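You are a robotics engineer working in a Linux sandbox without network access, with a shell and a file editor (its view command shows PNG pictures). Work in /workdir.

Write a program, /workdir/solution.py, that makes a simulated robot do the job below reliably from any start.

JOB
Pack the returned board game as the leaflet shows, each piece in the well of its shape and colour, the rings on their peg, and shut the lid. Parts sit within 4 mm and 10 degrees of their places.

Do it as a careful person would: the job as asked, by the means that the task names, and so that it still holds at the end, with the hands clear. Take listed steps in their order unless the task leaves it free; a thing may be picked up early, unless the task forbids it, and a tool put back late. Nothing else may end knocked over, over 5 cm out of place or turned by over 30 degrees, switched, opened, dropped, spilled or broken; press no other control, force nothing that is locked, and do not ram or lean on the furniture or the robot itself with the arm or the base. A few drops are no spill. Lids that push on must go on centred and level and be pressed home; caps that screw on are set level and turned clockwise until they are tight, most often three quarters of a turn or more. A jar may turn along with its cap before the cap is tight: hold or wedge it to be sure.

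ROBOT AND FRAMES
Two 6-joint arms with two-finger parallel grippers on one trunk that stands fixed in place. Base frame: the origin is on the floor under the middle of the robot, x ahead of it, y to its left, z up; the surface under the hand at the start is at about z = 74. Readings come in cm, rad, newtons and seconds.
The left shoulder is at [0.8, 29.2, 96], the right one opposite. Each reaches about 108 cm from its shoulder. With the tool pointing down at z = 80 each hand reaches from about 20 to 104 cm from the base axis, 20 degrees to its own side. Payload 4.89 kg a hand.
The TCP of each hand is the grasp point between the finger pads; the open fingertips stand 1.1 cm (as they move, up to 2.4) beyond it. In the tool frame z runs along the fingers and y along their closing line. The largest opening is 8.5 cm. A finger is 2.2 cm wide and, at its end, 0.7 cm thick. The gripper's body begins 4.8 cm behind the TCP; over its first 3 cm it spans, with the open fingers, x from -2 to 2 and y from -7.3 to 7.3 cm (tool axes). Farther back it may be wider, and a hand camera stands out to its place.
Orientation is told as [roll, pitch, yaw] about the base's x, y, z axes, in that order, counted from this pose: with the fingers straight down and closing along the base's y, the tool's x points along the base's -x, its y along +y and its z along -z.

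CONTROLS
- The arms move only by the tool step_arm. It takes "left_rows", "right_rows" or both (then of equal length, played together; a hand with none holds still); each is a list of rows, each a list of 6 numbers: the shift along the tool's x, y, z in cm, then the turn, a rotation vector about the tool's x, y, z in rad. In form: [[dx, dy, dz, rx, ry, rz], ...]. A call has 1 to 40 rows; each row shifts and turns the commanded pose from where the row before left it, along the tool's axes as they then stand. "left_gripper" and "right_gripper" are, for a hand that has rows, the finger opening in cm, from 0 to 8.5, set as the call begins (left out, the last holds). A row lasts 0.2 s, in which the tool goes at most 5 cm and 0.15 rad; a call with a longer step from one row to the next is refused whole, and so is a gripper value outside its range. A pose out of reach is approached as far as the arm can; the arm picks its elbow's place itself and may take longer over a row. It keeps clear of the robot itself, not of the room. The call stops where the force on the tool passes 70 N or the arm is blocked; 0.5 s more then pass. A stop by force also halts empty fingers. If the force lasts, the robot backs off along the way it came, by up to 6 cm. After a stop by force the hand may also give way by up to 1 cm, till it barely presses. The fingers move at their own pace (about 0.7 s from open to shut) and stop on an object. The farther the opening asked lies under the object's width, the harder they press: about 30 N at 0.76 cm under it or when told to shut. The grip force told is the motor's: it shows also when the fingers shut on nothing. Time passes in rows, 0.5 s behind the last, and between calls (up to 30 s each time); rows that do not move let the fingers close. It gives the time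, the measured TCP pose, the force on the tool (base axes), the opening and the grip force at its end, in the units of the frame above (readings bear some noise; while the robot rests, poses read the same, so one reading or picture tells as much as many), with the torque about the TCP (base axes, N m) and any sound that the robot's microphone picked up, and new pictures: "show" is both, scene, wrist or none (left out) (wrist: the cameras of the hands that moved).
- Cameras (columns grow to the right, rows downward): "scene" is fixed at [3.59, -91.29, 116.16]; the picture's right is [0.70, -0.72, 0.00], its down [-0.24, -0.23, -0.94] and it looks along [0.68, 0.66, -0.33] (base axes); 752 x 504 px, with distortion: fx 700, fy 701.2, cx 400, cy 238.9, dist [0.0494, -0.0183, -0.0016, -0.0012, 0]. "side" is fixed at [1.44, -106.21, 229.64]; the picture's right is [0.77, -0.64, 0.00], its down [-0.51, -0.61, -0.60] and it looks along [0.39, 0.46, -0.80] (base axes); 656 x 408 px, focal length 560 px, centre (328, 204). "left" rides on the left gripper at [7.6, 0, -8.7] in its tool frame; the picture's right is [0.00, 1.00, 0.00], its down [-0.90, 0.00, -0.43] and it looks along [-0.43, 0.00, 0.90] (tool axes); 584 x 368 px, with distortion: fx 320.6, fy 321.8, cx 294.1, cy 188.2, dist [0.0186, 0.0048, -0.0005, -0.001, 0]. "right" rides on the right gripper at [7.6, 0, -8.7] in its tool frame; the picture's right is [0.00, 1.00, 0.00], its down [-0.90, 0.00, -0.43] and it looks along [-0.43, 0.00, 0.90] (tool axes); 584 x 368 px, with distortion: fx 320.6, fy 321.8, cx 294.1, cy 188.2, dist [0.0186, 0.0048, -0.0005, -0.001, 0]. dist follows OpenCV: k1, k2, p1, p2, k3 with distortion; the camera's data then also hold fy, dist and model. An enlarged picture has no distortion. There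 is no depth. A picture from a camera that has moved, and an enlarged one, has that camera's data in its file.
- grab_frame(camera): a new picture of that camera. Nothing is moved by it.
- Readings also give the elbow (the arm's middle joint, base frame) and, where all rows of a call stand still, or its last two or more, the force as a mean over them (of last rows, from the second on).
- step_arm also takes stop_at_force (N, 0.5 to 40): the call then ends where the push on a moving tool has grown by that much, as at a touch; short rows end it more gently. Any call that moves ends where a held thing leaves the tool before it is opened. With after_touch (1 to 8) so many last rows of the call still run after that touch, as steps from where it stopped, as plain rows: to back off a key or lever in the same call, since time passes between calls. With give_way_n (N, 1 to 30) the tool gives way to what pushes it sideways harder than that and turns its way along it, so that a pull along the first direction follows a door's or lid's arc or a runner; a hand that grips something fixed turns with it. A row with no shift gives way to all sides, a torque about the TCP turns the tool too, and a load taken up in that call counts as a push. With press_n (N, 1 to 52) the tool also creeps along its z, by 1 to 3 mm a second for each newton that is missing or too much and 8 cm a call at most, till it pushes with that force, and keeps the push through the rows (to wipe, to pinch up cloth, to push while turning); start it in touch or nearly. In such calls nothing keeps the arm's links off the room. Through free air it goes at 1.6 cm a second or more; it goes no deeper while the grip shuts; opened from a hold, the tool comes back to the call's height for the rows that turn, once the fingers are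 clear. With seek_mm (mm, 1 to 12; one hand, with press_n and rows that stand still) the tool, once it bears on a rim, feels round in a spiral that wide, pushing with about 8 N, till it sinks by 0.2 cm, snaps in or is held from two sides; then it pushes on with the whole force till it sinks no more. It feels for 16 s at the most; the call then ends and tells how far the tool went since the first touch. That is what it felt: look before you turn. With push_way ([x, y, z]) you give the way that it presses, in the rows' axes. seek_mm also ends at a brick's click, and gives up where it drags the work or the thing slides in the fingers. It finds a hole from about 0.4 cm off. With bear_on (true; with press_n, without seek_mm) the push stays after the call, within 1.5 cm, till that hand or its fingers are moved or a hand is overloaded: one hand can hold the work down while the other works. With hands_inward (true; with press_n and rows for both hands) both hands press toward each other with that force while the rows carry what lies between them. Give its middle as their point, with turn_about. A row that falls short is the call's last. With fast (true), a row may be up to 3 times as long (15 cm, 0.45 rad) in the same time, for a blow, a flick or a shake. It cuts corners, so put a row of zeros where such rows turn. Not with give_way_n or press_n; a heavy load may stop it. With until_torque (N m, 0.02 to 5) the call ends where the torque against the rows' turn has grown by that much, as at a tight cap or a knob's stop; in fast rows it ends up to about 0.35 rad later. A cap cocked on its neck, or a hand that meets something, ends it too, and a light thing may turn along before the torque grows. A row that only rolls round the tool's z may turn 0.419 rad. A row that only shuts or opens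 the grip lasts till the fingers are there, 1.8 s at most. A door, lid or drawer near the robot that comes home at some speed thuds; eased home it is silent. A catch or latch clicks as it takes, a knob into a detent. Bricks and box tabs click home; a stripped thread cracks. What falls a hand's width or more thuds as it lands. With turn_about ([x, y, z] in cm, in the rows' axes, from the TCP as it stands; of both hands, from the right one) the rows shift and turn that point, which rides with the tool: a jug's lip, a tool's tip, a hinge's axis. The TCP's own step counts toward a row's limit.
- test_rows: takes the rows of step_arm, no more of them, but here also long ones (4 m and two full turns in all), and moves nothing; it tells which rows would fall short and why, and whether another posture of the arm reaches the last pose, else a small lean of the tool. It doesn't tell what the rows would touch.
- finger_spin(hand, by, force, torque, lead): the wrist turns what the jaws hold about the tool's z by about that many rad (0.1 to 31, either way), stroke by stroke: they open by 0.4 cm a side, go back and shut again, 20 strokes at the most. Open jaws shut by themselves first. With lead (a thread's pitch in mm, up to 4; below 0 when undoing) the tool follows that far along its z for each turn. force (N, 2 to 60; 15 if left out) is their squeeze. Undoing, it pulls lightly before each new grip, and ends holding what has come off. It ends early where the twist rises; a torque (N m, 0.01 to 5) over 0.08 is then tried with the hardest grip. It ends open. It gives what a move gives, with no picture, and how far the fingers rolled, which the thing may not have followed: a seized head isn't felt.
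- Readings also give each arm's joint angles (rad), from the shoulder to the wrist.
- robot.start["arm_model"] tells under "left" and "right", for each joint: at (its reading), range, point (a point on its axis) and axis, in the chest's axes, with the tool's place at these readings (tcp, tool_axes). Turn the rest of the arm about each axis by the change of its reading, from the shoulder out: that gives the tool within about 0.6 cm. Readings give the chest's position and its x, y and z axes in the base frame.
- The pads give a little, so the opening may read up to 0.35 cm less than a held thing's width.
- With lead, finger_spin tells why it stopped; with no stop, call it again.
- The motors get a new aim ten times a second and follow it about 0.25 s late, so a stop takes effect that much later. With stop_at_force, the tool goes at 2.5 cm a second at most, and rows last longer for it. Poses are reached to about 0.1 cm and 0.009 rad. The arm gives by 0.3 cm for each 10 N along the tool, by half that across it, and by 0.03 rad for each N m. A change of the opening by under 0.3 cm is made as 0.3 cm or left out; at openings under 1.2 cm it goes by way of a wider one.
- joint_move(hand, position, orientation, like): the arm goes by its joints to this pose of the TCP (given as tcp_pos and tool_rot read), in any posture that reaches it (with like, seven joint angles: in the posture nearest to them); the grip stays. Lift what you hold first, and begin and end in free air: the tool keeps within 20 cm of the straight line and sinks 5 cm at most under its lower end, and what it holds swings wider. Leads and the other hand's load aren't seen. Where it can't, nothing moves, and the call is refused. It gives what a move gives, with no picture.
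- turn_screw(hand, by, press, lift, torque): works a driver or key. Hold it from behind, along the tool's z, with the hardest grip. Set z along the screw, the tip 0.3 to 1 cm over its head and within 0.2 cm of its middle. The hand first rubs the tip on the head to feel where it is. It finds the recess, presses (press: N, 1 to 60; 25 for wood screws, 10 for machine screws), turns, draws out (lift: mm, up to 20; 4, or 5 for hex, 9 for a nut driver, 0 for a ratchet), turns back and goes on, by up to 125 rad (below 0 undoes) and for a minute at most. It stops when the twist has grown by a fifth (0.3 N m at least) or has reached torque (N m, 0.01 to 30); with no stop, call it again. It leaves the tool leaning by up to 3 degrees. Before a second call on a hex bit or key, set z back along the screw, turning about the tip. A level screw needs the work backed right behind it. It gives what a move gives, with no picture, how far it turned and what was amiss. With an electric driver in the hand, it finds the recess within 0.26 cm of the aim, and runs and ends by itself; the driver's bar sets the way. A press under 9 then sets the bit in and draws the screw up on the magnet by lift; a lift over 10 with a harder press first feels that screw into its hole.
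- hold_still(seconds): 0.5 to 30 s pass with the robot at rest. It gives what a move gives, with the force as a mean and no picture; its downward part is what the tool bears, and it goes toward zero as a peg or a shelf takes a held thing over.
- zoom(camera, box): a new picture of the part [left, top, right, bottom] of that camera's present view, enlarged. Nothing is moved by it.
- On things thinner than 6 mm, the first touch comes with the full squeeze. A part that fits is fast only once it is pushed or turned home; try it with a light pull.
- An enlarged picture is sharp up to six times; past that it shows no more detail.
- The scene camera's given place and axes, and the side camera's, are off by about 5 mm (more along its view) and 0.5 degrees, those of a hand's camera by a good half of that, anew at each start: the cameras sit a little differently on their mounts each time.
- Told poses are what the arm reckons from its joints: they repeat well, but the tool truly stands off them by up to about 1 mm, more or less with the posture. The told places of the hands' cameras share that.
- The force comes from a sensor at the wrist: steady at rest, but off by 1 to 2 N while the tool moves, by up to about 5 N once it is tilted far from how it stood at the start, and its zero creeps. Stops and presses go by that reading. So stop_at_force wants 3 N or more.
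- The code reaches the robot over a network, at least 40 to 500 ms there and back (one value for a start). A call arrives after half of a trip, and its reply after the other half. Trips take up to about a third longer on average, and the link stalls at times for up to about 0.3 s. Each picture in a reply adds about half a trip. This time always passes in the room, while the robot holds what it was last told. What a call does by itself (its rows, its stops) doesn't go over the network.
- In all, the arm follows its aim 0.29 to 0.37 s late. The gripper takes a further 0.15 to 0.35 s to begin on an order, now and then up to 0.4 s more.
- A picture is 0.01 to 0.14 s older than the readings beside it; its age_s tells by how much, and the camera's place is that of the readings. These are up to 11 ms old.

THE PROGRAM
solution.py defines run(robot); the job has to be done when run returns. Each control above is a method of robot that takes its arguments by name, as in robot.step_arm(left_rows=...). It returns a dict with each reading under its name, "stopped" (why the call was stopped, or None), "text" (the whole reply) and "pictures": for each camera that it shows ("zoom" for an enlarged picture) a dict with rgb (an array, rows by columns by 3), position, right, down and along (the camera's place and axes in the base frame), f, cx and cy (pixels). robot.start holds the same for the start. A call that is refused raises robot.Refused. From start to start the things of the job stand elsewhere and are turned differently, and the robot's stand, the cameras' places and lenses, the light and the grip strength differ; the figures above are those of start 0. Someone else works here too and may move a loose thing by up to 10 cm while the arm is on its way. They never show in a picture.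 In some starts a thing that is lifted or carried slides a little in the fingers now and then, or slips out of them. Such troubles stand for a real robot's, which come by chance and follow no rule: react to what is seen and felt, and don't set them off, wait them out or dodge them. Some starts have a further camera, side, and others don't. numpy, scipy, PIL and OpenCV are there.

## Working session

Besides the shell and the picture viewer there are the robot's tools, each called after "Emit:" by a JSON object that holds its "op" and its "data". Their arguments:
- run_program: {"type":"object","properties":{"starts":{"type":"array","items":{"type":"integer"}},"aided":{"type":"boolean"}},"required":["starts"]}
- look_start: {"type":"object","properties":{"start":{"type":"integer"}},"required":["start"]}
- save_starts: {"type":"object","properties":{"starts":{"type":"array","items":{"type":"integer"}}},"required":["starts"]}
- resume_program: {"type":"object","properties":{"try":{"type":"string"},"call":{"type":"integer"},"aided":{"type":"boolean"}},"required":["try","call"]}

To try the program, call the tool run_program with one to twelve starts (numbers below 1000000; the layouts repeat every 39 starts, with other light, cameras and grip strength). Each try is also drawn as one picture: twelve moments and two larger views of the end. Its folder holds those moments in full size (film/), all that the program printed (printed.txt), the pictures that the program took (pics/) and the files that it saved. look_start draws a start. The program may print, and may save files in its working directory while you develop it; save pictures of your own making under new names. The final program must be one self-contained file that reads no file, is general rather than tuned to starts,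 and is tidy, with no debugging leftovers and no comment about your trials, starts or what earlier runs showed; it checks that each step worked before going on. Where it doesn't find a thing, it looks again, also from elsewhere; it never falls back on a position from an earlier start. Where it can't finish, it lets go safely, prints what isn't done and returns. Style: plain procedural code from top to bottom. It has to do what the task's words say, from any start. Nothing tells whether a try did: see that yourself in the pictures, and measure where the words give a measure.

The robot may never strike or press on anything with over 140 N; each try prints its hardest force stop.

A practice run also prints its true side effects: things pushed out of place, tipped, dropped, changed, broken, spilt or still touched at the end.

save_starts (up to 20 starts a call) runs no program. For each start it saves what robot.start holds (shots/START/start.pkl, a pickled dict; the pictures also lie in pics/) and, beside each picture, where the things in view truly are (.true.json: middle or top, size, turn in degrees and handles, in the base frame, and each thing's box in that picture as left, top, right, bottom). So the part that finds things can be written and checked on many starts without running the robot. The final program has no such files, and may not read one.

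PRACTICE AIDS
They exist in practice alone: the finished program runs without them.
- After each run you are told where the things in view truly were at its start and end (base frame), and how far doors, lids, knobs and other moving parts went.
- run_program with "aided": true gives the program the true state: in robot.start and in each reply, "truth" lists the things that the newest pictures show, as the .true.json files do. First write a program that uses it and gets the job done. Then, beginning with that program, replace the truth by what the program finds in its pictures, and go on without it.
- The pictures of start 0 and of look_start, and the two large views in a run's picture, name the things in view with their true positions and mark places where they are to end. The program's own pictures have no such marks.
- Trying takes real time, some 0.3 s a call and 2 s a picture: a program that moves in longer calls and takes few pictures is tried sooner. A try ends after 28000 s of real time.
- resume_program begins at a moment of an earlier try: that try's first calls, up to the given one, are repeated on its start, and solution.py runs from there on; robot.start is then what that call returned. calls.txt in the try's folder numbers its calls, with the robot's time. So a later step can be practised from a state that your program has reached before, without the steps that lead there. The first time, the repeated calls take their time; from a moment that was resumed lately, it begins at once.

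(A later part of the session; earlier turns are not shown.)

```bash
cd /workdir && sed -n 1092,1577p solution.py
```

```text
# ---------------------------------------------------------------- planning

ROOMY, SNUG = 1.2, 0.5
SHORT = 0.35  # So much short of a slight grip may the fingertips come to rest on the wells' rims.
PAD = grid(np.linspace(-1.1, 1.1, 23), [0], np.linspace(-3.7, 0, 38))


def grasps(T, pinches, level=None):
    """The ways to take a thing in this pose: the tool's pose in the thing's frame, the width, and a cost.

    Given the level of its middle, the thing is taken to lie awkwardly, and grips round that level are tried as well.
    """
    found = []
    for (line, width, point, depth, cost), flip in itertools.product(pinches, (1, -1)):
        y = flip * T[:3, :3] @ line
        points = apply(T, [point] if upright(T) else np.unique([point, [*point[:2], level]], axis=0)[::-1])
        for pitch in np.radians(np.arange(-64, 65, 8)) if abs(y[2]) < 0.45 else ():
            R = frame(y, Rotation.from_rotvec(y * pitch).apply(unit(y * y[2] - UP)), (0, 0, 0))
            pad = apply(R, PAD)
            low = pad[:, 2].min()
            bites = [(np.r_[pad[pad[:, 2] < low + 1.3 * depth, :2].mean(0), low + depth], 0)] if upright(T) else []
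            if level:
                offsets = grid((-0.55, 0, 0.55), (0.35, 0.75)) + state["dice"].uniform(-1, 1, (6, 2)) * [0.25, 0.15]
                bites += [(apply(R, (x, 0, -z)), 2 + abs(x) - 1.5 * z) for x, z in offsets]
            found += [(inv(T) @ shifted(R, spot - bite - tip(width) * R[:3, 2]), width,
                       cost + more + n + 3 * pitch ** 2 + 8 * y[2] ** 2)
                      for n, spot in enumerate(points) for bite, more in bites]
    return found


def slight_grasps(piece):
    """Grips on any two parts of the piece that lie across from each other and well within the pads."""
    form, dice = SHAPES[piece["kind"]], state["dice"]
    points = np.vstack([form["skin"][:, :3], form["edges"][:, :3], form["whole"]["corners"]])
    tips = middle_of(piece) + dice.uniform(-1, 1, (30000, 3)) * [1.5, 1.5, 0.9]
    stances = np.c_[tips, 0.33 * dice.normal(size=(30000, 2)), dice.uniform(-np.pi, np.pi, 30000)]
    found = []
    for R, lean in zip(inv(piece["pose"]) @ tools_at(stances), norm(stances[:, 3:5], axis=1)):
        x, y, z = ((points - R[:3, 3]) @ R[:3, :3]).T
        depth = -np.maximum(abs(x) - 1.1, z)
        deep = depth > 0.15
        if deep.sum() < 10 or np.ptp(y[depth > 0]) > np.ptp(y[deep]) + 0.03:
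            continue
        ends, width = (y[deep].min(), y[deep].max()), np.ptp(y[deep])
        a, b = (np.c_[x, z, depth][deep & (abs(y - end) < 0.05)] for end in ends)
        pads = apply(R, np.vstack([PAD + [0, end, 0] for end in ends]))
        if (norm(a[:, None, :2] - b[:, :2], axis=2).min() < 0.15 * width
                and min(outside(body, pads).min() for body in form["bodies"]) > -0.03):
            lever = norm(a[:, :2].mean(0) - apply(inv(R), form["middle"])[[0, 2]])
            found.append((R @ pose((0, sum(ends) / 2, -tip(width))), width,
                          8 + lever + 3 * lean ** 2 - 6 * min(a[:, 2].max(), b[:, 2].max(), 0.6)))
    return found


def stroke_costs(hand, tools, openings, lifts, bodies):
    """The cost of coming straight down to each tool pose from the end of its lift; infinite where it can't be done."""
    costs, lifts = np.zeros(len(tools)), np.broadcast_to(lifts, (len(tools), 3))
    for opening in np.unique(openings):
        chosen = np.flatnonzero(openings == opening)
        _, first, same = np.unique(tools[chosen].round(2) + 0.0, axis=0, return_index=True, return_inverse=True)
        poses, ways = tools[chosen[first]], lifts[chosen[first]]
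        gaps = np.where(clearance(hand, poses, opening, bodies) > 0.05, 2.0, -1.0)
        for share, wanted in ((0.09, 0), (1, 0.35), (0.33, 0.1), (0.66, 0.1)):
            live = gaps > 0.1
            between = poses[live]
            between[:, :3, 3] += share * ways[live]
            gaps[live] = gaps[live].clip(max=clearance(hand, between, opening, bodies) - wanted)
        sight = unit(poses[:, :3, :3] @ [-7.6, 0, 11])
        cost = 4 * (0.6 - gaps).clip(0) + 1.2 * (3 - links(hand, poses)[1]).clip(0) + 6 * (sight[:, 2] + 0.62).clip(0)
        costs[chosen] = np.where(gaps > 0.1, cost, np.inf)[same.ravel()]
    return costs


def obstructed(piece, moves):
    """Which of these moves would bring the piece into other things."""
    moves = np.vstack([0 * UP, moves])
    points = apply(piece["pose"], SHAPES[piece["kind"]]["skin"][:, :3]) + moves[:, None]
    sunk = np.zeros(points.shape[:2], bool)
    for body in things(piece) + case_bodies(TRAY):
        near = outside(body, middle_of(piece) + moves) < 4
        sunk[near] |= outside(body, points[near]) < -0.1
    return (sunk[1:] & ~sunk[0]).mean(1) > 0.03


def free_hands():
    return [hand for hand in HANDS if hand not in state["lid holders"]]


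def picks(piece, slight=()):
    """The ways in which the free hands can take the piece up: straight up, else back along the leaning tool."""
    form, short = SHAPES[piece["kind"]], SHORT * bool(slight)
    options = [*grasps(piece["pose"], form["pinches"], None if standing(piece) else form["middle"][2]), *slight]
    found = []
    for hand in free_hands() if options else ():
        tools = piece["pose"] @ np.array([grasp for grasp, _, _ in options])
        widths = np.array([width for _, width, _ in options]).round(1)
        rise, shuts = CARRY - foot(piece, piece["pose"]), np.zeros(len(tools), bool)
        bodies, others = obstacles(hand, None, short), obstacles(hand, piece, short)
        for width in np.unique(widths):
            shuts[widths == width] = clearance(hand, tools[widths == width], width, others) > 0.05
        costs, lifts, openings = np.full(len(tools), np.inf), np.zeros((len(tools), 3)), widths.copy()
        backs, same = np.unique((UP - tools[:, :3, 2] * [1.5, 1.5, 0]).round(1), axis=0, return_inverse=True)
        scrapes = np.any([obstructed(piece, height * backs) for height in (0.5, 1.2, 2.2)], 0)[same.ravel()]
        backs = backs[same.ravel()]
        for room, slant in itertools.product((ROOMY, SNUG), (False, True)):
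            left = shuts & (costs == np.inf) & ~(slant & scrapes)
            lifts[left], openings[left] = rise * (backs[left] if slant else UP), widths[left] + room
            costs[left] = slant + 3 * (ROOMY - room) + stroke_costs(
                hand, tools[left], openings[left].round(1), lifts[left], bodies)
        costs += 0.008 * span(stances_of(hand, tool(hand)[None]), stances_of(hand, tools))
        costs += 0.7 * state["tries"] * state["dice"].random(len(costs))
        for cost, lift, opening, (grasp, width, own) in zip(costs, lifts, openings.round(1), options):
            if cost < np.inf:
                found.append({"hand": hand, "grasp": grasp, "width": width, "opening": opening, "lift": lift,
                              "short": short, "cost": cost + own})
    return found


def raised(piece, T):
    return shifted(T, UP * (CARRY - foot(piece, T)))


def transfer(piece, options, goals):
    """The best of the picks with which the piece can be carried to one of the goal poses; None if none can."""
    plans = []
    for hand in HANDS:
        pairs = [{**option, "goal": goal} for option in options if option["hand"] == hand for goal in goals
                 if goal[2] @ option["grasp"][:, 2] < -0.35]
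        if pairs:
            pairs = pairs if len(pairs) < 12000 else state["dice"].permutation(pairs)[:12000]
            starts = np.array([piece["pose"] @ pair["grasp"] for pair in pairs])
            ends = np.array([pair["goal"] @ pair["grasp"] for pair in pairs])
            openings = np.array([pair["width"] + SNUG for pair in pairs]).round(1)
            costs = stroke_costs(hand, ends, openings, UP * (CARRY - foot(piece, goals[0])), obstacles(hand, piece))
            costs += 0.015 * span(stances_of(hand, starts), stances_of(hand, ends))
            plans += [{**pair, "cost": pair["cost"] + cost} for cost, pair in zip(costs, pairs) if cost < np.inf]
    plans.sort(key=lambda plan: plan["cost"])
    for plan in plans[:1] + plans[4:20:10]:
        hand, grasp = plan["hand"], plan["grasp"]
        start, end = shifted(piece["pose"], plan["lift"]) @ grasp, raised(piece, plan["goal"]) @ grasp
        load = apply(inv(grasp), SHAPES[piece["kind"]]["whole"]["corners"])
        plan["way"] = route(hand, start, end, round(plan["width"], 1), obstacles(hand, piece), load)
        if plan["way"]:
            return plan
    return None


def free_spots(piece):
    """Places on the table with room round them, the handiest first."""
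    spots = state["cells"][~state["unseen"] & (outside(state["top"], state["cells"]) < -5)] - UP
    shadows = [solid(prism(body["corners"][:, :2], TABLE - 9, TABLE + 9))
               for body in things(piece) + case_bodies(TRAY[:1]) + [placed(LID_BODIES[0], lid_pose(state["open"]))]]
    room = np.min([outside(body, spots) for body in shadows], 0)
    reach = np.max([norm(spots[:, :2] - [6, 42 * side(hand)], axis=1) for hand in HANDS], 0)
    costs = (4 * (7 - room).clip(0) + 0.2 * norm(spots - piece["pose"][:3, 3], axis=1) + 0.6 * (reach - 82).clip(0)
             + (outside(state["top"], spots) + 14).clip(0))
    chosen = []
    for spot in spots[np.argsort(costs)][room[np.argsort(costs)] > 4]:
        if all(norm(spot - taken) > 7 for taken in chosen):
            chosen.append(spot)
    return chosen[:14]


def supposing(changes, question):
    """The answer to a question about a scene that is changed so."""
    real = dict(state)
    state.update(changes)
    answer = question()
    state.update(real)
    return answer


def relay(piece, options, place):
    """A transfer to a free spot on the table, from where the piece can be taken on to the place, if one is given.

    It is set upright if that can be done. Else it is laid on its side, or just brought out of the case.
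    """
    spots, yaws = free_spots(piece) if options else [], [pose(turn=yaw * UP) for yaw in np.arange(12) * np.pi / 6]
    for spot in spots:
        plan = transfer(piece, options, [shifted(T, spot) for T in yaws])
        if plan:
            moved = {**piece, "pose": plan["goal"]}
            pieces = [moved if known is piece else known for known in state["pieces"]]
            if not place or supposing({"pieces": pieces, "lid": state["open"], "lid holders": {}},
                                      lambda: transfer(moved, picks(moved), seats(place))):
                return plan
    form = SHAPES[piece["kind"]]
    lying = [T @ turn for T in rest_poses(piece["kind"], True)[::2] if abs(T[2, 2]) < 0.5 for turn in form["turns"][:6]]
    centred = shifted(piece["pose"], -middle_of(piece) * [1, 1, 0] - UP * foot(piece, piece["pose"]))
    as_it_is = [T @ centred for T in yaws]
    for goals in [lying] * (not upright(piece["pose"])) + [as_it_is] * int(over_case(middle_of(piece))):
        for spot in spots[:4]:
            plan = transfer(piece, options, [shifted(T, spot) for T in goals])
            if plan:
                return plan
    return None


# ---------------------------------------------------------------- keeping track of things

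EXAMINED = 99  # A piece's scale is that of the picture that it is known from, in pixels a cm.


def picture(hand):
    play_rows(hand, [tool(hand)], show="wrist")
    return view_of(state["reading"]["pictures"][hand], hand)


def belongs(piece, place):
    return (piece["kind"], piece["colour"]) == (place["kind"], place["colour"])


def loose(place=None):
    """The known pieces that lie about, or those of them that belong in this place."""
    return [piece for piece in state["pieces"]
            if piece["place"] is None and "grasp" not in piece and (place is None or belongs(piece, place))]


def filled(place):
    return any(piece["place"] is place for piece in state["pieces"])


def places_for(piece):
    return [place for place in PLACES if not filled(place) and belongs(piece, place)]


def forget(piece):
    """The piece is no longer where it was: the table round there has to be looked over again."""
    state["pieces"] = [kept for kept in state["pieces"] if kept is not piece]
    piece["score"] = 0
    state["last seen"][piece["colour"]] = middle_of(piece)
    state["unseen"] |= norm((state["cells"] - middle_of(piece))[:, :2], axis=1) < 14


def aligned(kind, T, like):
    """Of the poses that look the same as T, the one nearest to like."""
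    ways = SHAPES[kind]["ways"]
    turn = inv(T) @ like
    yaw = np.arctan2(turn[1, 0] - turn[0, 1], turn[0, 0] + turn[1, 1])
    return T @ pose(turn=(yaw - (wrap(yaw, 2 * np.pi / ways) if ways < 24 else 0)) * UP)


def plain(view, points):
    """At which of these points the view would show a piece whole and large enough."""
    eye = camera(view)[:3, 3]
    seen = (norm(points - eye, axis=1) < 54) & (unit(eye - points)[:, 2] > 0.45)
    seen[seen] = in_sight(view, points[seen], border=22) if seen.any() else False
    seen[seen] = ~hidden(eye, points[seen], view["screens"], 0.4)
    for bodies, slack in ((lid_bodies() + state["scenery"], 1.3), (case_bodies(WALLS), 0.5)):
        for chosen, more in ((seen & over_case(points), 0), (seen & ~over_case(points), slack)):
            seen[chosen] = ~hidden(eye, points[chosen], bodies, more)
    return seen


def coloured_share(view, piece):
    """How much of the spot where the piece should show has its colour."""
    corners = apply(piece["pose"], SHAPES[piece["kind"]]["coloured"][-1])
    points = (corners + corners.mean(0)) / 2
    return sample(np.float32(colours(view)[piece["colour"]]), project(view, points)[None]).mean()


def notice(view):
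    """Bring what is known of the loose pieces up to date."""
    wanted = {place["colour"] for place in PLACES if not filled(place)}
    fresh = []
    for new in sorted((piece for colour in wanted for piece in sightings(view, colour, colour in state["last seen"])),
                      key=lambda piece: -piece["score"]):
        near = [old for old in state["pieces"] if norm(middle_of(old) - middle_of(new)) < 2.4]
        if any(old is piece for old in near for piece in fresh) or any("grasp" in old for old in near):
            continue
        if not near:
            state["pieces"].append(new)
        elif new["score"] * new["scale"] > 0.6 * near[0]["score"] * near[0]["scale"]:
            near[0].update(new, pose=aligned(new["kind"], new["pose"], near[0]["pose"]))
        fresh.append(near[0] if near else new)
    for piece in loose():
        if (not any(piece is seen for seen in fresh) and standing(piece) and plain(view, middle_of(piece)[None])[0]
                and not hidden(camera(view)[:3, 3], middle_of(piece)[None], things(piece), 0.5)[0]
                and coloured_share(view, piece) < 0.25 and fit_piece([view], piece, STANDING)[1] < 0.5):
            forget(piece)
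    state["unseen"] &= ~plain(view, state["cells"])
    return fresh


def move_case(T):
    for piece in state["pieces"]:
        if piece["place"]:
            piece["pose"] = T @ inv(state["case"]) @ piece["pose"]
    state["case"] = T


def follow_case(view):
    """Fit the case to the view. If the view shows that it is no longer about there, it counts as lost."""
    if len(case_marks(view, state["case"])) < 45:
        return
    T, _, support = refine([view], state["case"], case_marks, (0.3, 0.3, 0, 0, 0, 0.01), (0.5, 0.3, 0.2, 0.12))
    for x, y, yaw in grid((0, -1.2, 1.2), (0, -1.2, 1.2), (0, -0.07, 0.07)) if support < 0.6 else ():
        moved, _, share = refine([view], state["case"] @ pose((x, y, 0), yaw * UP), case_marks,
                                 (0.8, 0.8, 0, 0, 0, 0.05), (0.8, 0.5, 0.3, 0.2, 0.12))
        if share > max(0.55, support + 0.1):
            T, support = moved, share
    state["case lost"] = support < 0.42
    if not state["case lost"]:
        move_case(T)


def imagined(hand, T):
    """The view that this hand's camera would have from this tool pose, with open fingers."""
    lens = state["robot"].start["pictures"][hand]
    return {"hand": hand, "lens": lens, "tool": T, "size": np.array(lens["rgb"].shape[1::-1]),
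            "screens": [placed(body, T) for body in gripper(WIDEST)[0]]}


def vantages(aim, points, distances=(28, 38, 48)):
    """Hands and tool poses from which the aim is in plain view; first those that also show most of the points."""
    leans = np.linspace(-0.8, 0.8, 5)
    turned = tools_at(grid([0], [0], [0], leans, leans, np.arange(8) * np.pi / 4))
    tools = np.concatenate([turned] * len(distances))
    tools[:, :3, 3] = aim - np.concatenate([turned[:, :3, :3] @ (EYE[:3, 3] + far * EYE[:3, 2]) for far in distances])
    points = np.vstack([aim, points])
    near = [body_of(piece) for piece in state["pieces"] if norm(middle_of(piece) - aim) < 7]
    found = []
    for hand in free_hands():
        ways = span(stances_of(hand, tool(hand)[None]), stances_of(hand, tools))
        clear = (clearance(hand, tools, WIDEST, obstacles(hand)) > 1.2) & (tools[:, 2, 3] > CARRY + 3)
        for T, way in zip(tools[clear], ways[clear]):
            eye, seen = apply(T, EYE[:3, 3]), plain(imagined(hand, T), points)
            if seen[0]:
                seen &= ~hidden(eye, points, near)
                found.append((seen.mean() * unit(eye - aim)[2] / (way + 150), hand, T))
    return [(hand, T) for _, hand, T in sorted(found, key=lambda entry: -entry[0])]


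def view_from(choices):
    """A picture from one of these vantages, or None."""
    for hand, T in choices[:15:5]:
        if go(hand, T, WIDEST):
            return picture(hand)
    return None


def close_views(aim, points, count, hands=HANDS, before=()):
    """So many pictures of the aim from near by, each from another side and with the hand turned another way."""
    choices = [(hand, T) for hand, T in vantages(aim, points, (24, 31)) if hand in hands]
    views = list(before)
    for _ in range(count):
        for view in views:
            ray = unit(camera(view)[:3, 3] - aim)
            choices = [(hand, T) for hand, T in choices if unit(apply(T, EYE[:3, 3]) - aim) @ ray < 0.93
                       and apart(T @ EYE, camera(view))[1] > 0.7]
        views += filter(None, [view_from(choices)])
    return views[len(before):]


def seek_case():
    """Find the case again from farther off."""
    aim = apply(state["case"], UP)
    views = list(filter(None, [view_from(vantages(aim, apply(state["case"], prism(INNER, 1)), (45,)))]))
    views += close_views(aim, apply(state["case"], prism(INNER, 1)), 2, before=views)
    old = state["case"]
    find_case(views)
    new, _, support = refine(views, state["case"], case_marks, ON_TABLE, (0.5, 0.3, 0.2, 0.12))
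    state["case"], state["case lost"] = old, False
    if support > 0.45:
        move_case(new)


def seats(place):
    """The poses in which a piece sits in this place."""
    ways = SHAPES[place["kind"]]["ways"]
    return [state["case"] @ place["pose"] @ pose(turn=2 * np.pi * n / ways * UP) for n in range(ways)]


def cocked(place):
    """The poses in which a piece has one edge on the floor of this place's well and the other on the rim."""
    outline, poses = SHAPES[place["kind"]]["outline"], []
    for way in np.cross(prism(unit(np.roll(outline, -1, 0) - outline), 0), UP) if place["kind"] != "ring" else ():
        reach = outline @ way[:2]
        tilt = pose((reach.min() + 0.4) * way, np.arcsin((RIM - FLOOR) / np.ptp(reach)) * np.cross(way, UP))
        poses.append(state["case"] @ place["pose"] @ tilt @ pose(-reach.min() * way))
    return poses


def sits_in(place, T):
    """Whether a piece in this pose is home in the place."""
    error = inv(state["case"] @ place["pose"]) @ aligned(place["kind"], T, state["case"])
    length = np.ptp(SHAPES[place["kind"]]["outline"][:, 0])
    return (norm(error[:2, 3]) < 0.38 and abs(error[2, 3]) < 0.28 and norm(turn_of(error)) < 0.18
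            and norm(error[2, :2]) < 0.55 / length)


def examine(kind, colour, aim, views=()):
    """Look round the aim from several sides for a piece that may lie any way, on the table or in the case.

    Tells whether it was found; then it is added to the known pieces.
    """
    piece = {"kind": kind, "colour": colour, "score": 0, "place": None}
    views, aim = list(views), np.r_[aim[:2], TABLE + 2]
    for count, radius in ((3, 7), (2, 1.5)):
        views += close_views(aim, aim + prism(polygon(12, radius), -0.3, 0.7), count, before=views)
        if not views:
            return False
        for view in views[-count:]:
            follow_case(view)
        T, score = locate(views, kind, colour, aim, places_for(piece))
        piece.update(pose=T, score=score)
        if score < 0.35:
            break
        aim = middle_of(piece)
    if score < 0.45:
        return False
    for place in places_for(piece):
        if sits_in(place, T):
            piece.update(place=place, pose=state["case"] @ place["pose"])
    piece["scale"] = 10 if standing(piece) else EXAMINED
    state["pieces"].append(piece)
    return True


def examine_again(piece, views=()):
    forget(piece)
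    return examine(piece["kind"], piece["colour"], middle_of(piece), views)


def search(place):
    """Look over the parts of the table that haven't been seen, till a piece for this place shows."""
    cells = state["cells"]
    solids = state["scenery"] + case_bodies([solid(prism(OUTER, 0, WALL))])
    open_table = np.min([outside(body, cells) for body in solids], 0) > 1
    open_table &= ~hidden(cells.mean(0) + 999 * UP, cells, lid_bodies(), -2)
    start = state["last seen"].get(place["colour"], apply(state["case"], (0, 18, 0)))
    tried = np.zeros(len(cells), bool)
    for _ in range(16):
        points = cells[state["unseen"] & open_table & ~tried]
        if loose(place) or not len(points):
            break
        points = points[np.argsort(norm(points - start, axis=1))][:150]
        view = view_from(vantages(points[0], points))
        tried |= norm(cells - points[0], axis=1) < (4.5 if view else 7)
        if view:
            notice(view)
    return bool(loose(place))


def overview(shift):
    """Pictures of the whole table from high above, by both hands' cameras."""
    for hand in HANDS:
        glide(hand, shifted(tool(hand), UP * (112 - tool(hand)[2, 3])))
    glide("right", shifted(home("right"), 6 * UP))
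    views = []
    for hand in HANDS:
        s = side(hand)
        for stance in ([62, 4 * s, 112, 0, 0.1, 0], [84, 46 * s, 112, 0.1 * s, 0, -0.9 * s],
                       [66, 40 * s, 112, 0, -0.12, 0], [60, 38 * s, 112, 0, 0.1, 0]):
            glide(hand, shifted(tools_at(stance)[0], (-shift, -shift * s, 0)))
            views.append(picture(hand))
        state["tint"][hand] = table_tint(views[-4:])
        glide(hand, home(hand))
    return views


def survey():
    """Find the case, its lid, the other things and the pieces. Tells whether the case was found."""
    for shift in (0, 6, 3):
        views = overview(shift)
        if find_case(views) > 0.35:
            break
    else:
        return False
    for hand in HANDS:
        calibrate(hand, [view for view in views if view["hand"] == hand])
    state["lid"] = state["open"] = measure_lid(views, np.radians(np.arange(90, 131, 8)))[0]
    state["scenery"], state["top"] = find_scenery(views), find_top(views)
    cells = grid(np.arange(40, 135, 2), np.arange(-90, 90, 2), [TABLE + 1])
    state["cells"] = cells[outside(state["top"], cells) < -1]
    state["unseen"] = np.ones(len(state["cells"]), bool)
    for hand in HANDS:
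        own = [view for view in views if view["hand"] == hand]
        own += close_views(apply(state["case"], (0, -2, 1)), apply(state["case"], prism(INNER, 2)), 3, [hand])
        calibrate(hand, own)
    for view in views:
        notice(view)
    state["first case"] = state["case"]
    return True
```

```bash
cd /workdir && sed -n 1578,1795p solution.py; sed -n 1964,2195p solution.py
```

```text
# ---------------------------------------------------------------- handling the pieces

def holding(hand):
    return state["reading"][hand + "_gripper_force"] > 6 and opening_of(hand) > 0.6


def feel(hand, goal, step, force=5):
    """Go straight to the goal in short rows, till the tool touches something. Tells whether the way was free."""
    a, b = stances_of(hand, np.array([tool(hand), goal]))
    return play_rows(hand, tools_at(np.linspace(a, b, int(span(a, b) / step) + 2)[1:]), stop_at_force=force)


def release(hand, opening):
    """Open the fingers, and rise to the height for carrying."""
    piece, state["load"][hand] = state["load"][hand], None
    del piece["grasp"], piece["first grasp"]
    set_fingers(hand, opening)
    glide(hand, shifted(tool(hand), UP * max(0, CARRY - foot(piece, piece["pose"]))), 2)


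def lose(hand):
    """The load has left the fingers: let it come to rest, and look where it went."""
    piece = state["load"][hand]
    print(f"The {piece['colour']} {piece['kind']} slipped out of the fingers.")
    release(hand, opening_of(hand) + SNUG)
    state["reading"] = state["robot"].hold_still(seconds=4)
    examine_again(piece, [picture(hand)])


def fit_load(view, kind, T, spread):
    """The pose near T in which a gripped piece's edges fit the view, and the share of them that fit.

    The spreads count along and about upright axes whose y is the closing line.
    """
    y, place = view["tool"][:3, 1], view["tool"][:3, 3]
    T, _, support = refine([view], T, piece_marks(kind, lid_bodies()), spread, (0.25, 0.15, 0.1),
                           frame(y, unit(UP - y * y[2]), place))
    return T, support


def take(piece, plan):
    """Have a close look at the piece, and take it up if the plan still suits. Tells whether it was gripped."""
    hand, grasp, width, opening = plan["hand"], plan["grasp"], plan["width"], plan["opening"]
    kind, planned = piece["kind"], piece["pose"]
    if not upright(planned) and piece["scale"] < EXAMINED:
        examine_again(piece)
        return False
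    if not go(hand, shifted(planned, plan["lift"]) @ grasp, opening):
        return False
    view = picture(hand)
    seen = any(piece is fresh for fresh in notice(view)) and standing(piece)
    if piece["score"]:
        T, support = fit_piece([view], piece, STANDING if standing(piece) else (0.2, 0.2, 0.02, 0.02, 0.02, 0.05))
        if support > (0.35 if apart(T, piece["pose"])[0] < 0.1 else 0.5):
            piece["pose"] = T
        elif not seen and (standing(piece) or state["tries"] % 2):
            examine_again(piece, [view])
    shift, turn = apart(planned, piece["pose"])
    goal, above = piece["pose"] @ grasp, shifted(piece["pose"], plan["lift"]) @ grasp
    if (not piece["score"] or piece["kind"] != kind or shift > 1 or turn > 0.25
            or clearance(hand, goal[None], opening, obstacles(hand, None, plan["short"]))[0] < -0.1):
        return False
    glide(hand, above)
    free = feel(hand, shifted(goal, 1.8 * unit(plan["lift"])), 0.5) and feel(hand, goal, 0.3)
    if free and apart(tool(hand), goal)[0] > 0.15:
        feel(hand, goal, 0.1)
    if free or apart(tool(hand), goal)[0] < 1.5 * plan["short"]:
        set_fingers(hand, width - 0.6)
    gripped = holding(hand) and abs(opening_of(hand) - width) < 0.35
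    if gripped:
        grasp = grasp @ pose((inv(goal) @ tool(hand))[:3, 3] * [1, 0, 1])
        T, support = fit_load(picture(hand), kind, tool(hand) @ inv(grasp), (0.15, 0.06, 0, 0, 0.005, 0.01))
        grasp = inv(T) @ tool(hand) if support > 0.5 else grasp
        gripped = not over_case(middle_of(piece)) or feel(hand, shifted(tool(hand), 0.3 * plan["lift"]), 0.3, 4)
    if not gripped:
        set_fingers(hand, opening)
        glide(hand, above)
        if not standing(piece) or state["tries"] > 1:
            examine_again(piece)
        return False
    piece.update({"grasp": grasp, "first grasp": grasp, "place": None})
    state["load"][hand] = piece
    glide(hand, above, 2)
    return True


# How a load may have moved in the fingers: how unlikely that is, its shift, sag and pitch, and the spreads.
SLIDES = ([(0, (0, 0, 0), (0, 0.03, 0, 0, 0, 0.005))]
          + [(0.08, (0, sag, 0), (0, 0.03, 0.15, 0, 0.02, 0.005)) for sag in (0, 0.3, 0.6, 0.9)]
          + [(0.22, (x, 0, 0), (0.15, 0.03, 0, 0, 0.02, 0.005)) for x in (0, -0.35, 0.35)]
          + [(0.35, slide, (0.2, 0.06, 0.15, 0, 0.06, 0.01))
             for slide in grid((0, -0.4, 0.4), (0, 0.4, 0.9, -0.4), (0, -0.2, 0.2))])


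def inspect_load(hand):
    """See how the load sits in the fingers, and where the case is."""
    piece, view = state["load"][hand], picture(hand)
    best, merit = piece["pose"], 0.25
    for cost, (x, sag, pitch), spread in SLIDES:
        if merit + cost < 0.95:
            start = shifted(tool(hand), -sag * UP) @ pose((x, 0, 0), (0, pitch, 0)) @ inv(piece["grasp"])
            T, support = fit_load(view, piece["kind"], start, spread)
            support -= cost + 0.8 * apart(T, piece["pose"])[1]
            if support > merit:
                best, merit = T, support
    piece["pose"], piece["grasp"] = best, inv(best) @ tool(hand)
    follow_case(view)


def slide_of(piece):
    """How far the load seems to have moved in the fingers since it was gripped."""
    return apart(piece["grasp"], piece["first grasp"])[0]


def insert(hand, seat, attempt):
    """Lower the load into its well or onto the peg, or raise it again if it isn't felt to go in.

    Returns by how much it went deeper than it had to, or None.
    """
    piece = state["load"][hand]
    grasp, ring = piece["grasp"], piece["kind"] == "ring"
    entry = (PEG_TOP if ring else RIM) - seat[2, 3]
    aside = 0.13 * polygon(3, 1)[attempt % 3] * (attempt > 1)
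    deep_enough = entry - (0.8 if ring else 0.25)

    def lower(height, step):
        goal = shifted(state["case"] @ seat, (*aside, height)) @ piece["grasp"]
        return feel(hand, goal, step, 4) and holding(hand)

    def error():
        return (inv(state["case"] @ seat) @ piece["pose"])[:3, 3]

    if lower(entry + 1.1, 0.5):
        inspect_load(hand)
        shift, turn = apart(grasp, piece["grasp"])
        if (shift < 0.6 and turn < 0.12 and not state["case lost"]
                and lower(entry + 0.6, 0.15) and lower(entry + 0.3, 0.15)):
            lower(-0.5 - slide_of(piece), 0.15)
            for _ in range(3):
                if ring and holding(hand) and 0.45 < error()[2] < deep_enough:
                    lower(-0.5, 0.15)
            if holding(hand) and error()[2] < deep_enough and norm(error()[:2]) < 0.7:
                return deep_enough - error()[2]
    if holding(hand):
        glide(hand, raised(piece, piece["pose"]) @ piece["grasp"], 2)
    return None


def check_seat(piece, views):
    """Make sure that the piece is in its place; if the views don't show it clearly, have a closer look."""
    T, support = fit_piece(views, piece, IN_WELL)
    rival = max((fit_piece(views, piece, IN_WELL, start)[1] for start in cocked(piece["place"])), default=0)
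    support *= sits_in(piece["place"], T)
    if (support < max(SHAPES[piece["kind"]]["sure"], rival + 0.04) and not examine_again(piece, views)
            and support > max(0.4, rival)):
        state["pieces"].append({**piece, "pose": state["case"] @ piece["place"]["pose"]})


def deliver(plan, place):
    """Carry the load to the plan's goal, which is its place or a spot on the table, and set it down there.

    If it has slid so far in the fingers that the depth doesn't prove it home, it is looked at from more sides.
    """
    hand = plan["hand"]
    piece = state["load"][hand]
    homeward = sits_in(place, plan["goal"])
    for attempt in range(9):
        if holding(hand):
            go(hand, raised(piece, plan["goal"]) @ piece["grasp"])
        if not holding(hand):
            return lose(hand)
        inspect_load(hand)
        held = [{**plan, "grasp": grasp, "lift": 0 * UP, "cost": cost}
                for grasp, cost in ((piece["grasp"], 0), (plan["grasp"], 9)) if apart(grasp, piece["grasp"])[0] < 0.4]
        again = transfer(piece, held, seats(place) if homeward else [plan["goal"]])
        state["blocked"] |= homeward and attempt > 4
        homeward = homeward and again is not None and not state["blocked"] and not state["case lost"]
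        if not (again and (homeward or not over_case(again["goal"][:3, 3]))):
            again = relay(piece, held, place) or relay(piece, held, None)
            if not again:
                break
        plan = again
        above = raised(piece, plan["goal"]) @ piece["grasp"]
        if apart(above, tool(hand))[0] > 4 or apart(above, tool(hand))[1] > 0.4 or not glide(hand, above):
            continue
        if not homeward:
            feel(hand, shifted(plan["goal"], UP) @ piece["grasp"], 0.5)
            feel(hand, shifted(plan["goal"], -1.5 * UP) @ piece["grasp"], 0.15, 4)
            if not holding(hand):
                return lose(hand)
            piece["pose"], piece["scale"] = plan["goal"], 1
            release(hand, plan["width"] + SNUG)
            return standing(piece) or examine_again(piece)
        seat = inv(state["case"]) @ plan["goal"]
        margin = insert(hand, seat, attempt)
        if margin:
            piece["place"], piece["pose"], doubt = place, state["case"] @ seat, margin < slide_of(piece)
            release(hand, plan["width"] + SNUG)
            views, aim = [picture(hand)], middle_of(piece) + 2.5 * UP
            views += close_views(aim, aim + prism(polygon(12, 4), -2), 2, before=views) if doubt else []
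            for view in views:
                follow_case(view)
            return check_seat(piece, views)
    feel(hand, shifted(tool(hand), (TABLE - foot(piece, piece["pose"])) * UP), 0.3, 4)
    release(hand, plan["width"] + SNUG)
    return examine_again(piece)


def best_plan(place):
    """A piece for this place, and the plan to put it there or else on a handier spot."""
    options = [(piece, picks(piece)) for piece in loose(place)]
    plans = [(piece, transfer(piece, ways, seats(place))) for piece, ways in options]
    if not any(plan for _, plan in plans):
        plans = [(piece, relay(piece, ways, place)) for piece, ways in options]
    return min((pair for pair in plans if pair[1]), default=(None, None),
               key=lambda pair: pair[1]["cost"] - 10 * min(pair[0]["score"], 0.6))


# ---------------------------------------------------------------- making room

WALL_PINCHES = [(np.eye(3)[axis], 0.55, (x, y, 2.4), 0.6, 0) for axis, x, y in
                [(0, end * 16.33, y) for end in (-1, 1) for y in (-6, 0, 6)] + [(1, x, -10.83) for x in (-10, 0, 10)]]


def effort(place):
    """The cost of the easiest way to set a piece into this place in its turn; infinite if there is none."""
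    before = itertools.takewhile(lambda earlier: earlier is not place, PLACES)
    seated = [{**earlier, "pose": state["case"] @ earlier["pose"]} for earlier in before]
    T = state["case"] @ place["pose"]
    holds, widths, costs = map(np.array, zip(*grasps(T, SHAPES[place["kind"]]["pinches"])))
    return min((costs + stroke_costs(hand, T @ holds, (widths + SNUG).round(1), UP * (CARRY - T[2, 3]),
                                     supposing({"pieces": seated}, lambda: obstacles(hand)))).min() for hand in HANDS)


def draw_case(place):
    """Where no hand can reach this place, draw the case a little nearer by its wall, and turn it a little."""
    def efforts(T, places):
        return supposing({"case": T}, lambda: sum(min(effort(place), 30) for place in places))

    start = state["case"]
    if efforts(start, [place]) < 8:
        return False
    goals = [shifted(state["first case"] @ pose(turn=yaw * UP), (*shift, 0))
             for yaw in np.linspace(-0.38, 0.38, 5) for shift in polygon(12, 4.0)[4:9]]
    goals = [T for T in goals if efforts(T, [place]) < 8]
    if not goals:
        return False
    goal = min(goals, key=lambda T: efforts(T, [place for place in PLACES if not filled(place)]))
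    way = [shifted(start @ pose(turn=share * turn_of(inv(start) @ goal)), share * (goal - start)[:3, 3])
           for share in (1 - np.cos(np.linspace(0, np.pi, 30))) / 2]
    swept = solid(np.vstack([apply(T, prism(rectangle(33.2, 27) + [0, 2.4], -9, 9)) for T in way[::7]]))
    for piece in loose():
        if outside(swept, body_of(piece)["corners"]).min() < 1.5:
            barred = state["unseen"] | (outside(swept, state["cells"]) < 7)
            plan = supposing({"unseen": barred}, lambda: relay(piece, picks(piece), None))
            if plan and take(piece, plan):
                deliver(plan, places_for(piece)[0])
    holds, _, costs = map(np.array, zip(*grasps(start, WALL_PINCHES)))
    costs = {hand: costs + sum(stroke_costs(hand, T @ holds, np.full(len(holds), 2.2), 6 * UP,
                                            supposing({"case": T}, lambda: obstacles(hand)))
                               for T in (start, goal)) for hand in HANDS}
    hand = min(HANDS, key=lambda hand: costs[hand].min())
    hold = holds[costs[hand].argmin()]
    if costs[hand].min() == np.inf or not go(hand, shifted(start @ hold, 6 * UP), 2.2):
        return False
    if feel(hand, start @ hold, 0.4):
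        set_fingers(hand, 0)
        play_rows(hand, [T @ hold for T in way], stop_at_force=20)
        move_case(min(way, key=lambda T: apart(T @ hold, tool(hand))[0]))
        set_fingers(hand, 2.2)
    glide(hand, shifted(tool(hand), 6 * UP), 2)
    seek_case()
    return True


def dig_out(place):
    """Bring a piece that no sound grip suits to a free spot on the table by a slight one."""
    for piece in loose(place):
        plan = relay(piece, picks(piece, slight_grasps(piece)), None)
        if plan:
            if take(piece, plan):
                deliver(plan, places_for(piece)[0])
            return True
    return False


def in_the_way(piece, pick):
    """The other pieces that bar this pick, the highest first."""
    tools = np.array([shifted(piece["pose"], share * pick["lift"]) @ pick["grasp"] for share in (0, 0.1, 0.33, 0.66)])
    return sorted((known for known in state["pieces"] if 0 < norm(middle_of(known) - middle_of(piece)) < 14
                   and clearance(pick["hand"], tools, pick["opening"], [body_of(known)]).min() < 0.1),
                  key=lambda known: -middle_of(known)[2])


def set_aside(place):
    """Put the neighbours on the table that keep the fingers from a piece for this place, and dig it out."""
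    for piece in loose(place):
        options = supposing({"pieces": [piece]}, lambda: picks(piece, slight_grasps(piece)))
        options = [(pick["cost"], in_the_way(piece, pick)) for pick in sorted(options, key=lambda p: p["cost"])[:200]]
        _, neighbours = min((pair for pair in options if pair[1]), default=(0, []),
                            key=lambda pair: pair[0] + 3 * len(pair[1]))
        for neighbour in neighbours:
            plan = relay(neighbour, picks(neighbour), None)
            if plan and take(neighbour, plan):
                deliver(plan, places_for(neighbour)[0])
        if neighbours:
            examine_again(piece)
            dig_out(place)
            return True
    return False


def shoves(piece):
    """Short level moves after which the piece could be gripped, the most promising first."""
    inside = over_case(middle_of(piece))
    found, slight = [], slight_grasps(piece) if inside else ()
    for way in prism(polygon(12, 1), 0) @ state["case"][:3, :3].T:
        moves = np.arange(0.5, 3.1 if inside else 6.1, 0.5)[:, None] * way
        moves = moves[obstructed(piece, moves).cumsum() == 0]
        if len(moves) > 1 and outside(state["top"], middle_of(piece) + moves[-1]) < -3:
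            moved = {**piece, "pose": shifted(piece["pose"], moves[-1])}
            pieces = [moved] + [known for known in loose() if known is not piece]
            merit = sum(min(supposing({"pieces": pieces, "lid": lid}, lambda: len(picks(moved, slight))), 100) ** 0.3
                        for lid in ([state["lid"]] if inside else [state["lid"], AJAR]))
            if merit or inside:
                found.append((merit + state["dice"].random(), moves[-1]))
    return [move for _, move in sorted(found, key=lambda entry: -entry[0])]


def touches(piece, move):
    """The best way to make this move with the shut fingertips: its cost, hand and tool pose, and if from on top."""
    skin, T = SHAPES[piece["kind"]]["skin"], piece["pose"]
    points, normals = apply(T, skin[:, :3]), skin[:, 3:] @ T[:3, :3].T
    aside, height = abs((points - middle_of(piece)) @ np.cross(unit(move), UP)), points[:, 2] - foot(piece, T)
    on_top, behind = normals[:, 2] > 0.85, (normals @ unit(move) < -0.6) & (normals[:, 2] > -0.1)
    chosen = state["dice"].permutation(np.flatnonzero((on_top | behind) & (aside < 1.3) & (height < 3)))[:30]
    leans = np.vstack([[0, 0], polygon(8, 0.45), polygon(16, 0.85)])
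    turned = tools_at([[0, 0, 0, *lean, yaw] for lean in leans for yaw in np.arange(12) * np.pi / 6])
    ends = prism(rectangle(2.2, 1.4), tip(0)) @ turned[:, :3, :3].transpose(0, 2, 1)
    tools = np.tile(turned, (len(chosen), 1, 1, 1))
    for n, poses in zip(chosen, tools):
        shares = np.exp(-8 * ends @ normals[n])[..., None]
        poses[:, :3, 3] = points[n] + 0.25 * normals[n] - (shares * ends).sum(1) / shares.sum(1)
    tools, chosen, best = tools.reshape(-1, 4, 4), np.repeat(chosen, len(turned)), (np.inf, None, None, None)
    for hand in free_hands() if len(chosen) else ():
        costs = (3 * on_top + 2 * aside + 0.6 * height)[chosen] + 3 * (1 + tools[:, 2, 2])
        for share in (0, 0.5, 1):
            live = costs < np.inf
            costs[live] += stroke_costs(hand, pose(share * move) @ tools[live], np.zeros(live.sum()), 6 * UP,
                                        obstacles(hand, piece if share else None)) / 2
        n = costs.argmin()
        best = min(best, (costs[n], hand, tools[n], on_top[chosen[n]]), key=lambda entry: entry[0])
    return best


def nudge(place):
    """Push or draw a piece that can't be gripped where it lies to a spot where it can."""
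    for piece in loose(place):
        for move in shoves(piece)[:5]:
            _, hand, T, on_top = touches(piece, move)
            if hand and go(hand, shifted(T, 6 * UP), 0):
                free = feel(hand, shifted(T, 1.5 * UP), 0.5) and feel(hand, shifted(T, -0.9 * on_top * UP), 0.15, 4)
                T = tool(hand)
                push = {"stop_at_force": 6} if free else {"press_n": 4, "push_way": (-T[2, :3]).tolist()}
                play_rows(hand, [shifted(T, share * move) for share in np.linspace(0.07, 1.05, 15)], **push)
                glide(hand, shifted(tool(hand), 6 * UP), 2)
                examine_again(piece)
                return True
    return False


# ---------------------------------------------------------------- the job

def check_case():
    """Look into the case from several sides, and make sure of every piece in it."""
    views = close_views(apply(state["case"], (0, 0, 5)), apply(state["case"], prism(grown(INNER, -3), 3)), 3)
    for view in views:
        follow_case(view)
    for piece in [piece for piece in state["pieces"] if piece["place"]]:
        covered = any(norm(middle_of(known) - middle_of(piece) - UP) < 0.5 for known in state["pieces"])
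        marks = piece_marks(piece["kind"], covers(piece))
        if not covered and sum(len(marks(view, piece["pose"])) for view in views) > 25:
            check_seat(piece, views)


def look_closer(place):
    pieces = loose(place)
    for piece in pieces:
        examine_again(piece)
    if any(over_case(middle_of(piece)) for piece in pieces):
        check_case()
    return bool(pieces)


def look_in_case(place):
    return not loose(place) and any(examine(place["kind"], place["colour"], apply(state["case"], (x, 0, 0)))
                                    for x in (-8, 8))


def look_everywhere(place):
    if loose(place):
        return False
    state["unseen"][:] = True
    state["last seen"].setdefault(place["colour"], state["case"][:3, 3])
    return True


def pack(place):
    """Bring a piece into this place. Where none is found or none can be brought, try the remedies in turn."""
    remedies = 2 * [draw_case, clear_behind, look_closer, dig_out, dig_out, set_aside, nudge, dig_out, set_aside, nudge,
                    dig_out, look_in_case, look_everywhere]
    for state["tries"] in range(24):
        if state["case lost"]:
            seek_case()
        if filled(place) or not remedies:
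            break
        first = places_for(place)[0]
        piece, plan = best_plan(first) if search(first) else (None, None)
        if plan and take(piece, plan):
            deliver(plan, first)
        if state["blocked"]:
            state["blocked"], done = False, list(filter(filled, PLACES))
            check_case()
            for earlier in done:
                pack(earlier)
        while not plan and remedies and not remedies.pop(0)(first):
            pass


def run(robot):
    state.update(robot=robot, reading=robot.start, pieces=[], scenery=[], tint={}, lid=np.radians(115), tries=0,
                 load=dict.fromkeys(HANDS), blocked=False, dice=np.random.default_rng(0))
    state.update({"mount": {hand: told_mount(hand) for hand in HANDS}, "lid holders": {}, "last seen": {},
                  "case lost": False})
    if not survey():
        print("Not done: the case was not found.")
        return
    for _ in range(3):
        for place in PLACES:
            pack(place)
        check_case()
        if all(map(filled, PLACES)):
            break
    missing = [place for place in PLACES if not filled(place)]
    for place in missing:
        print(f"Not done: the {place['colour']} {place['kind']} is not in its place.")
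    if missing or not shut_lid():
        print("Not done: the lid is not shut.")
    for hand in HANDS:
        go(hand, home(hand))
```

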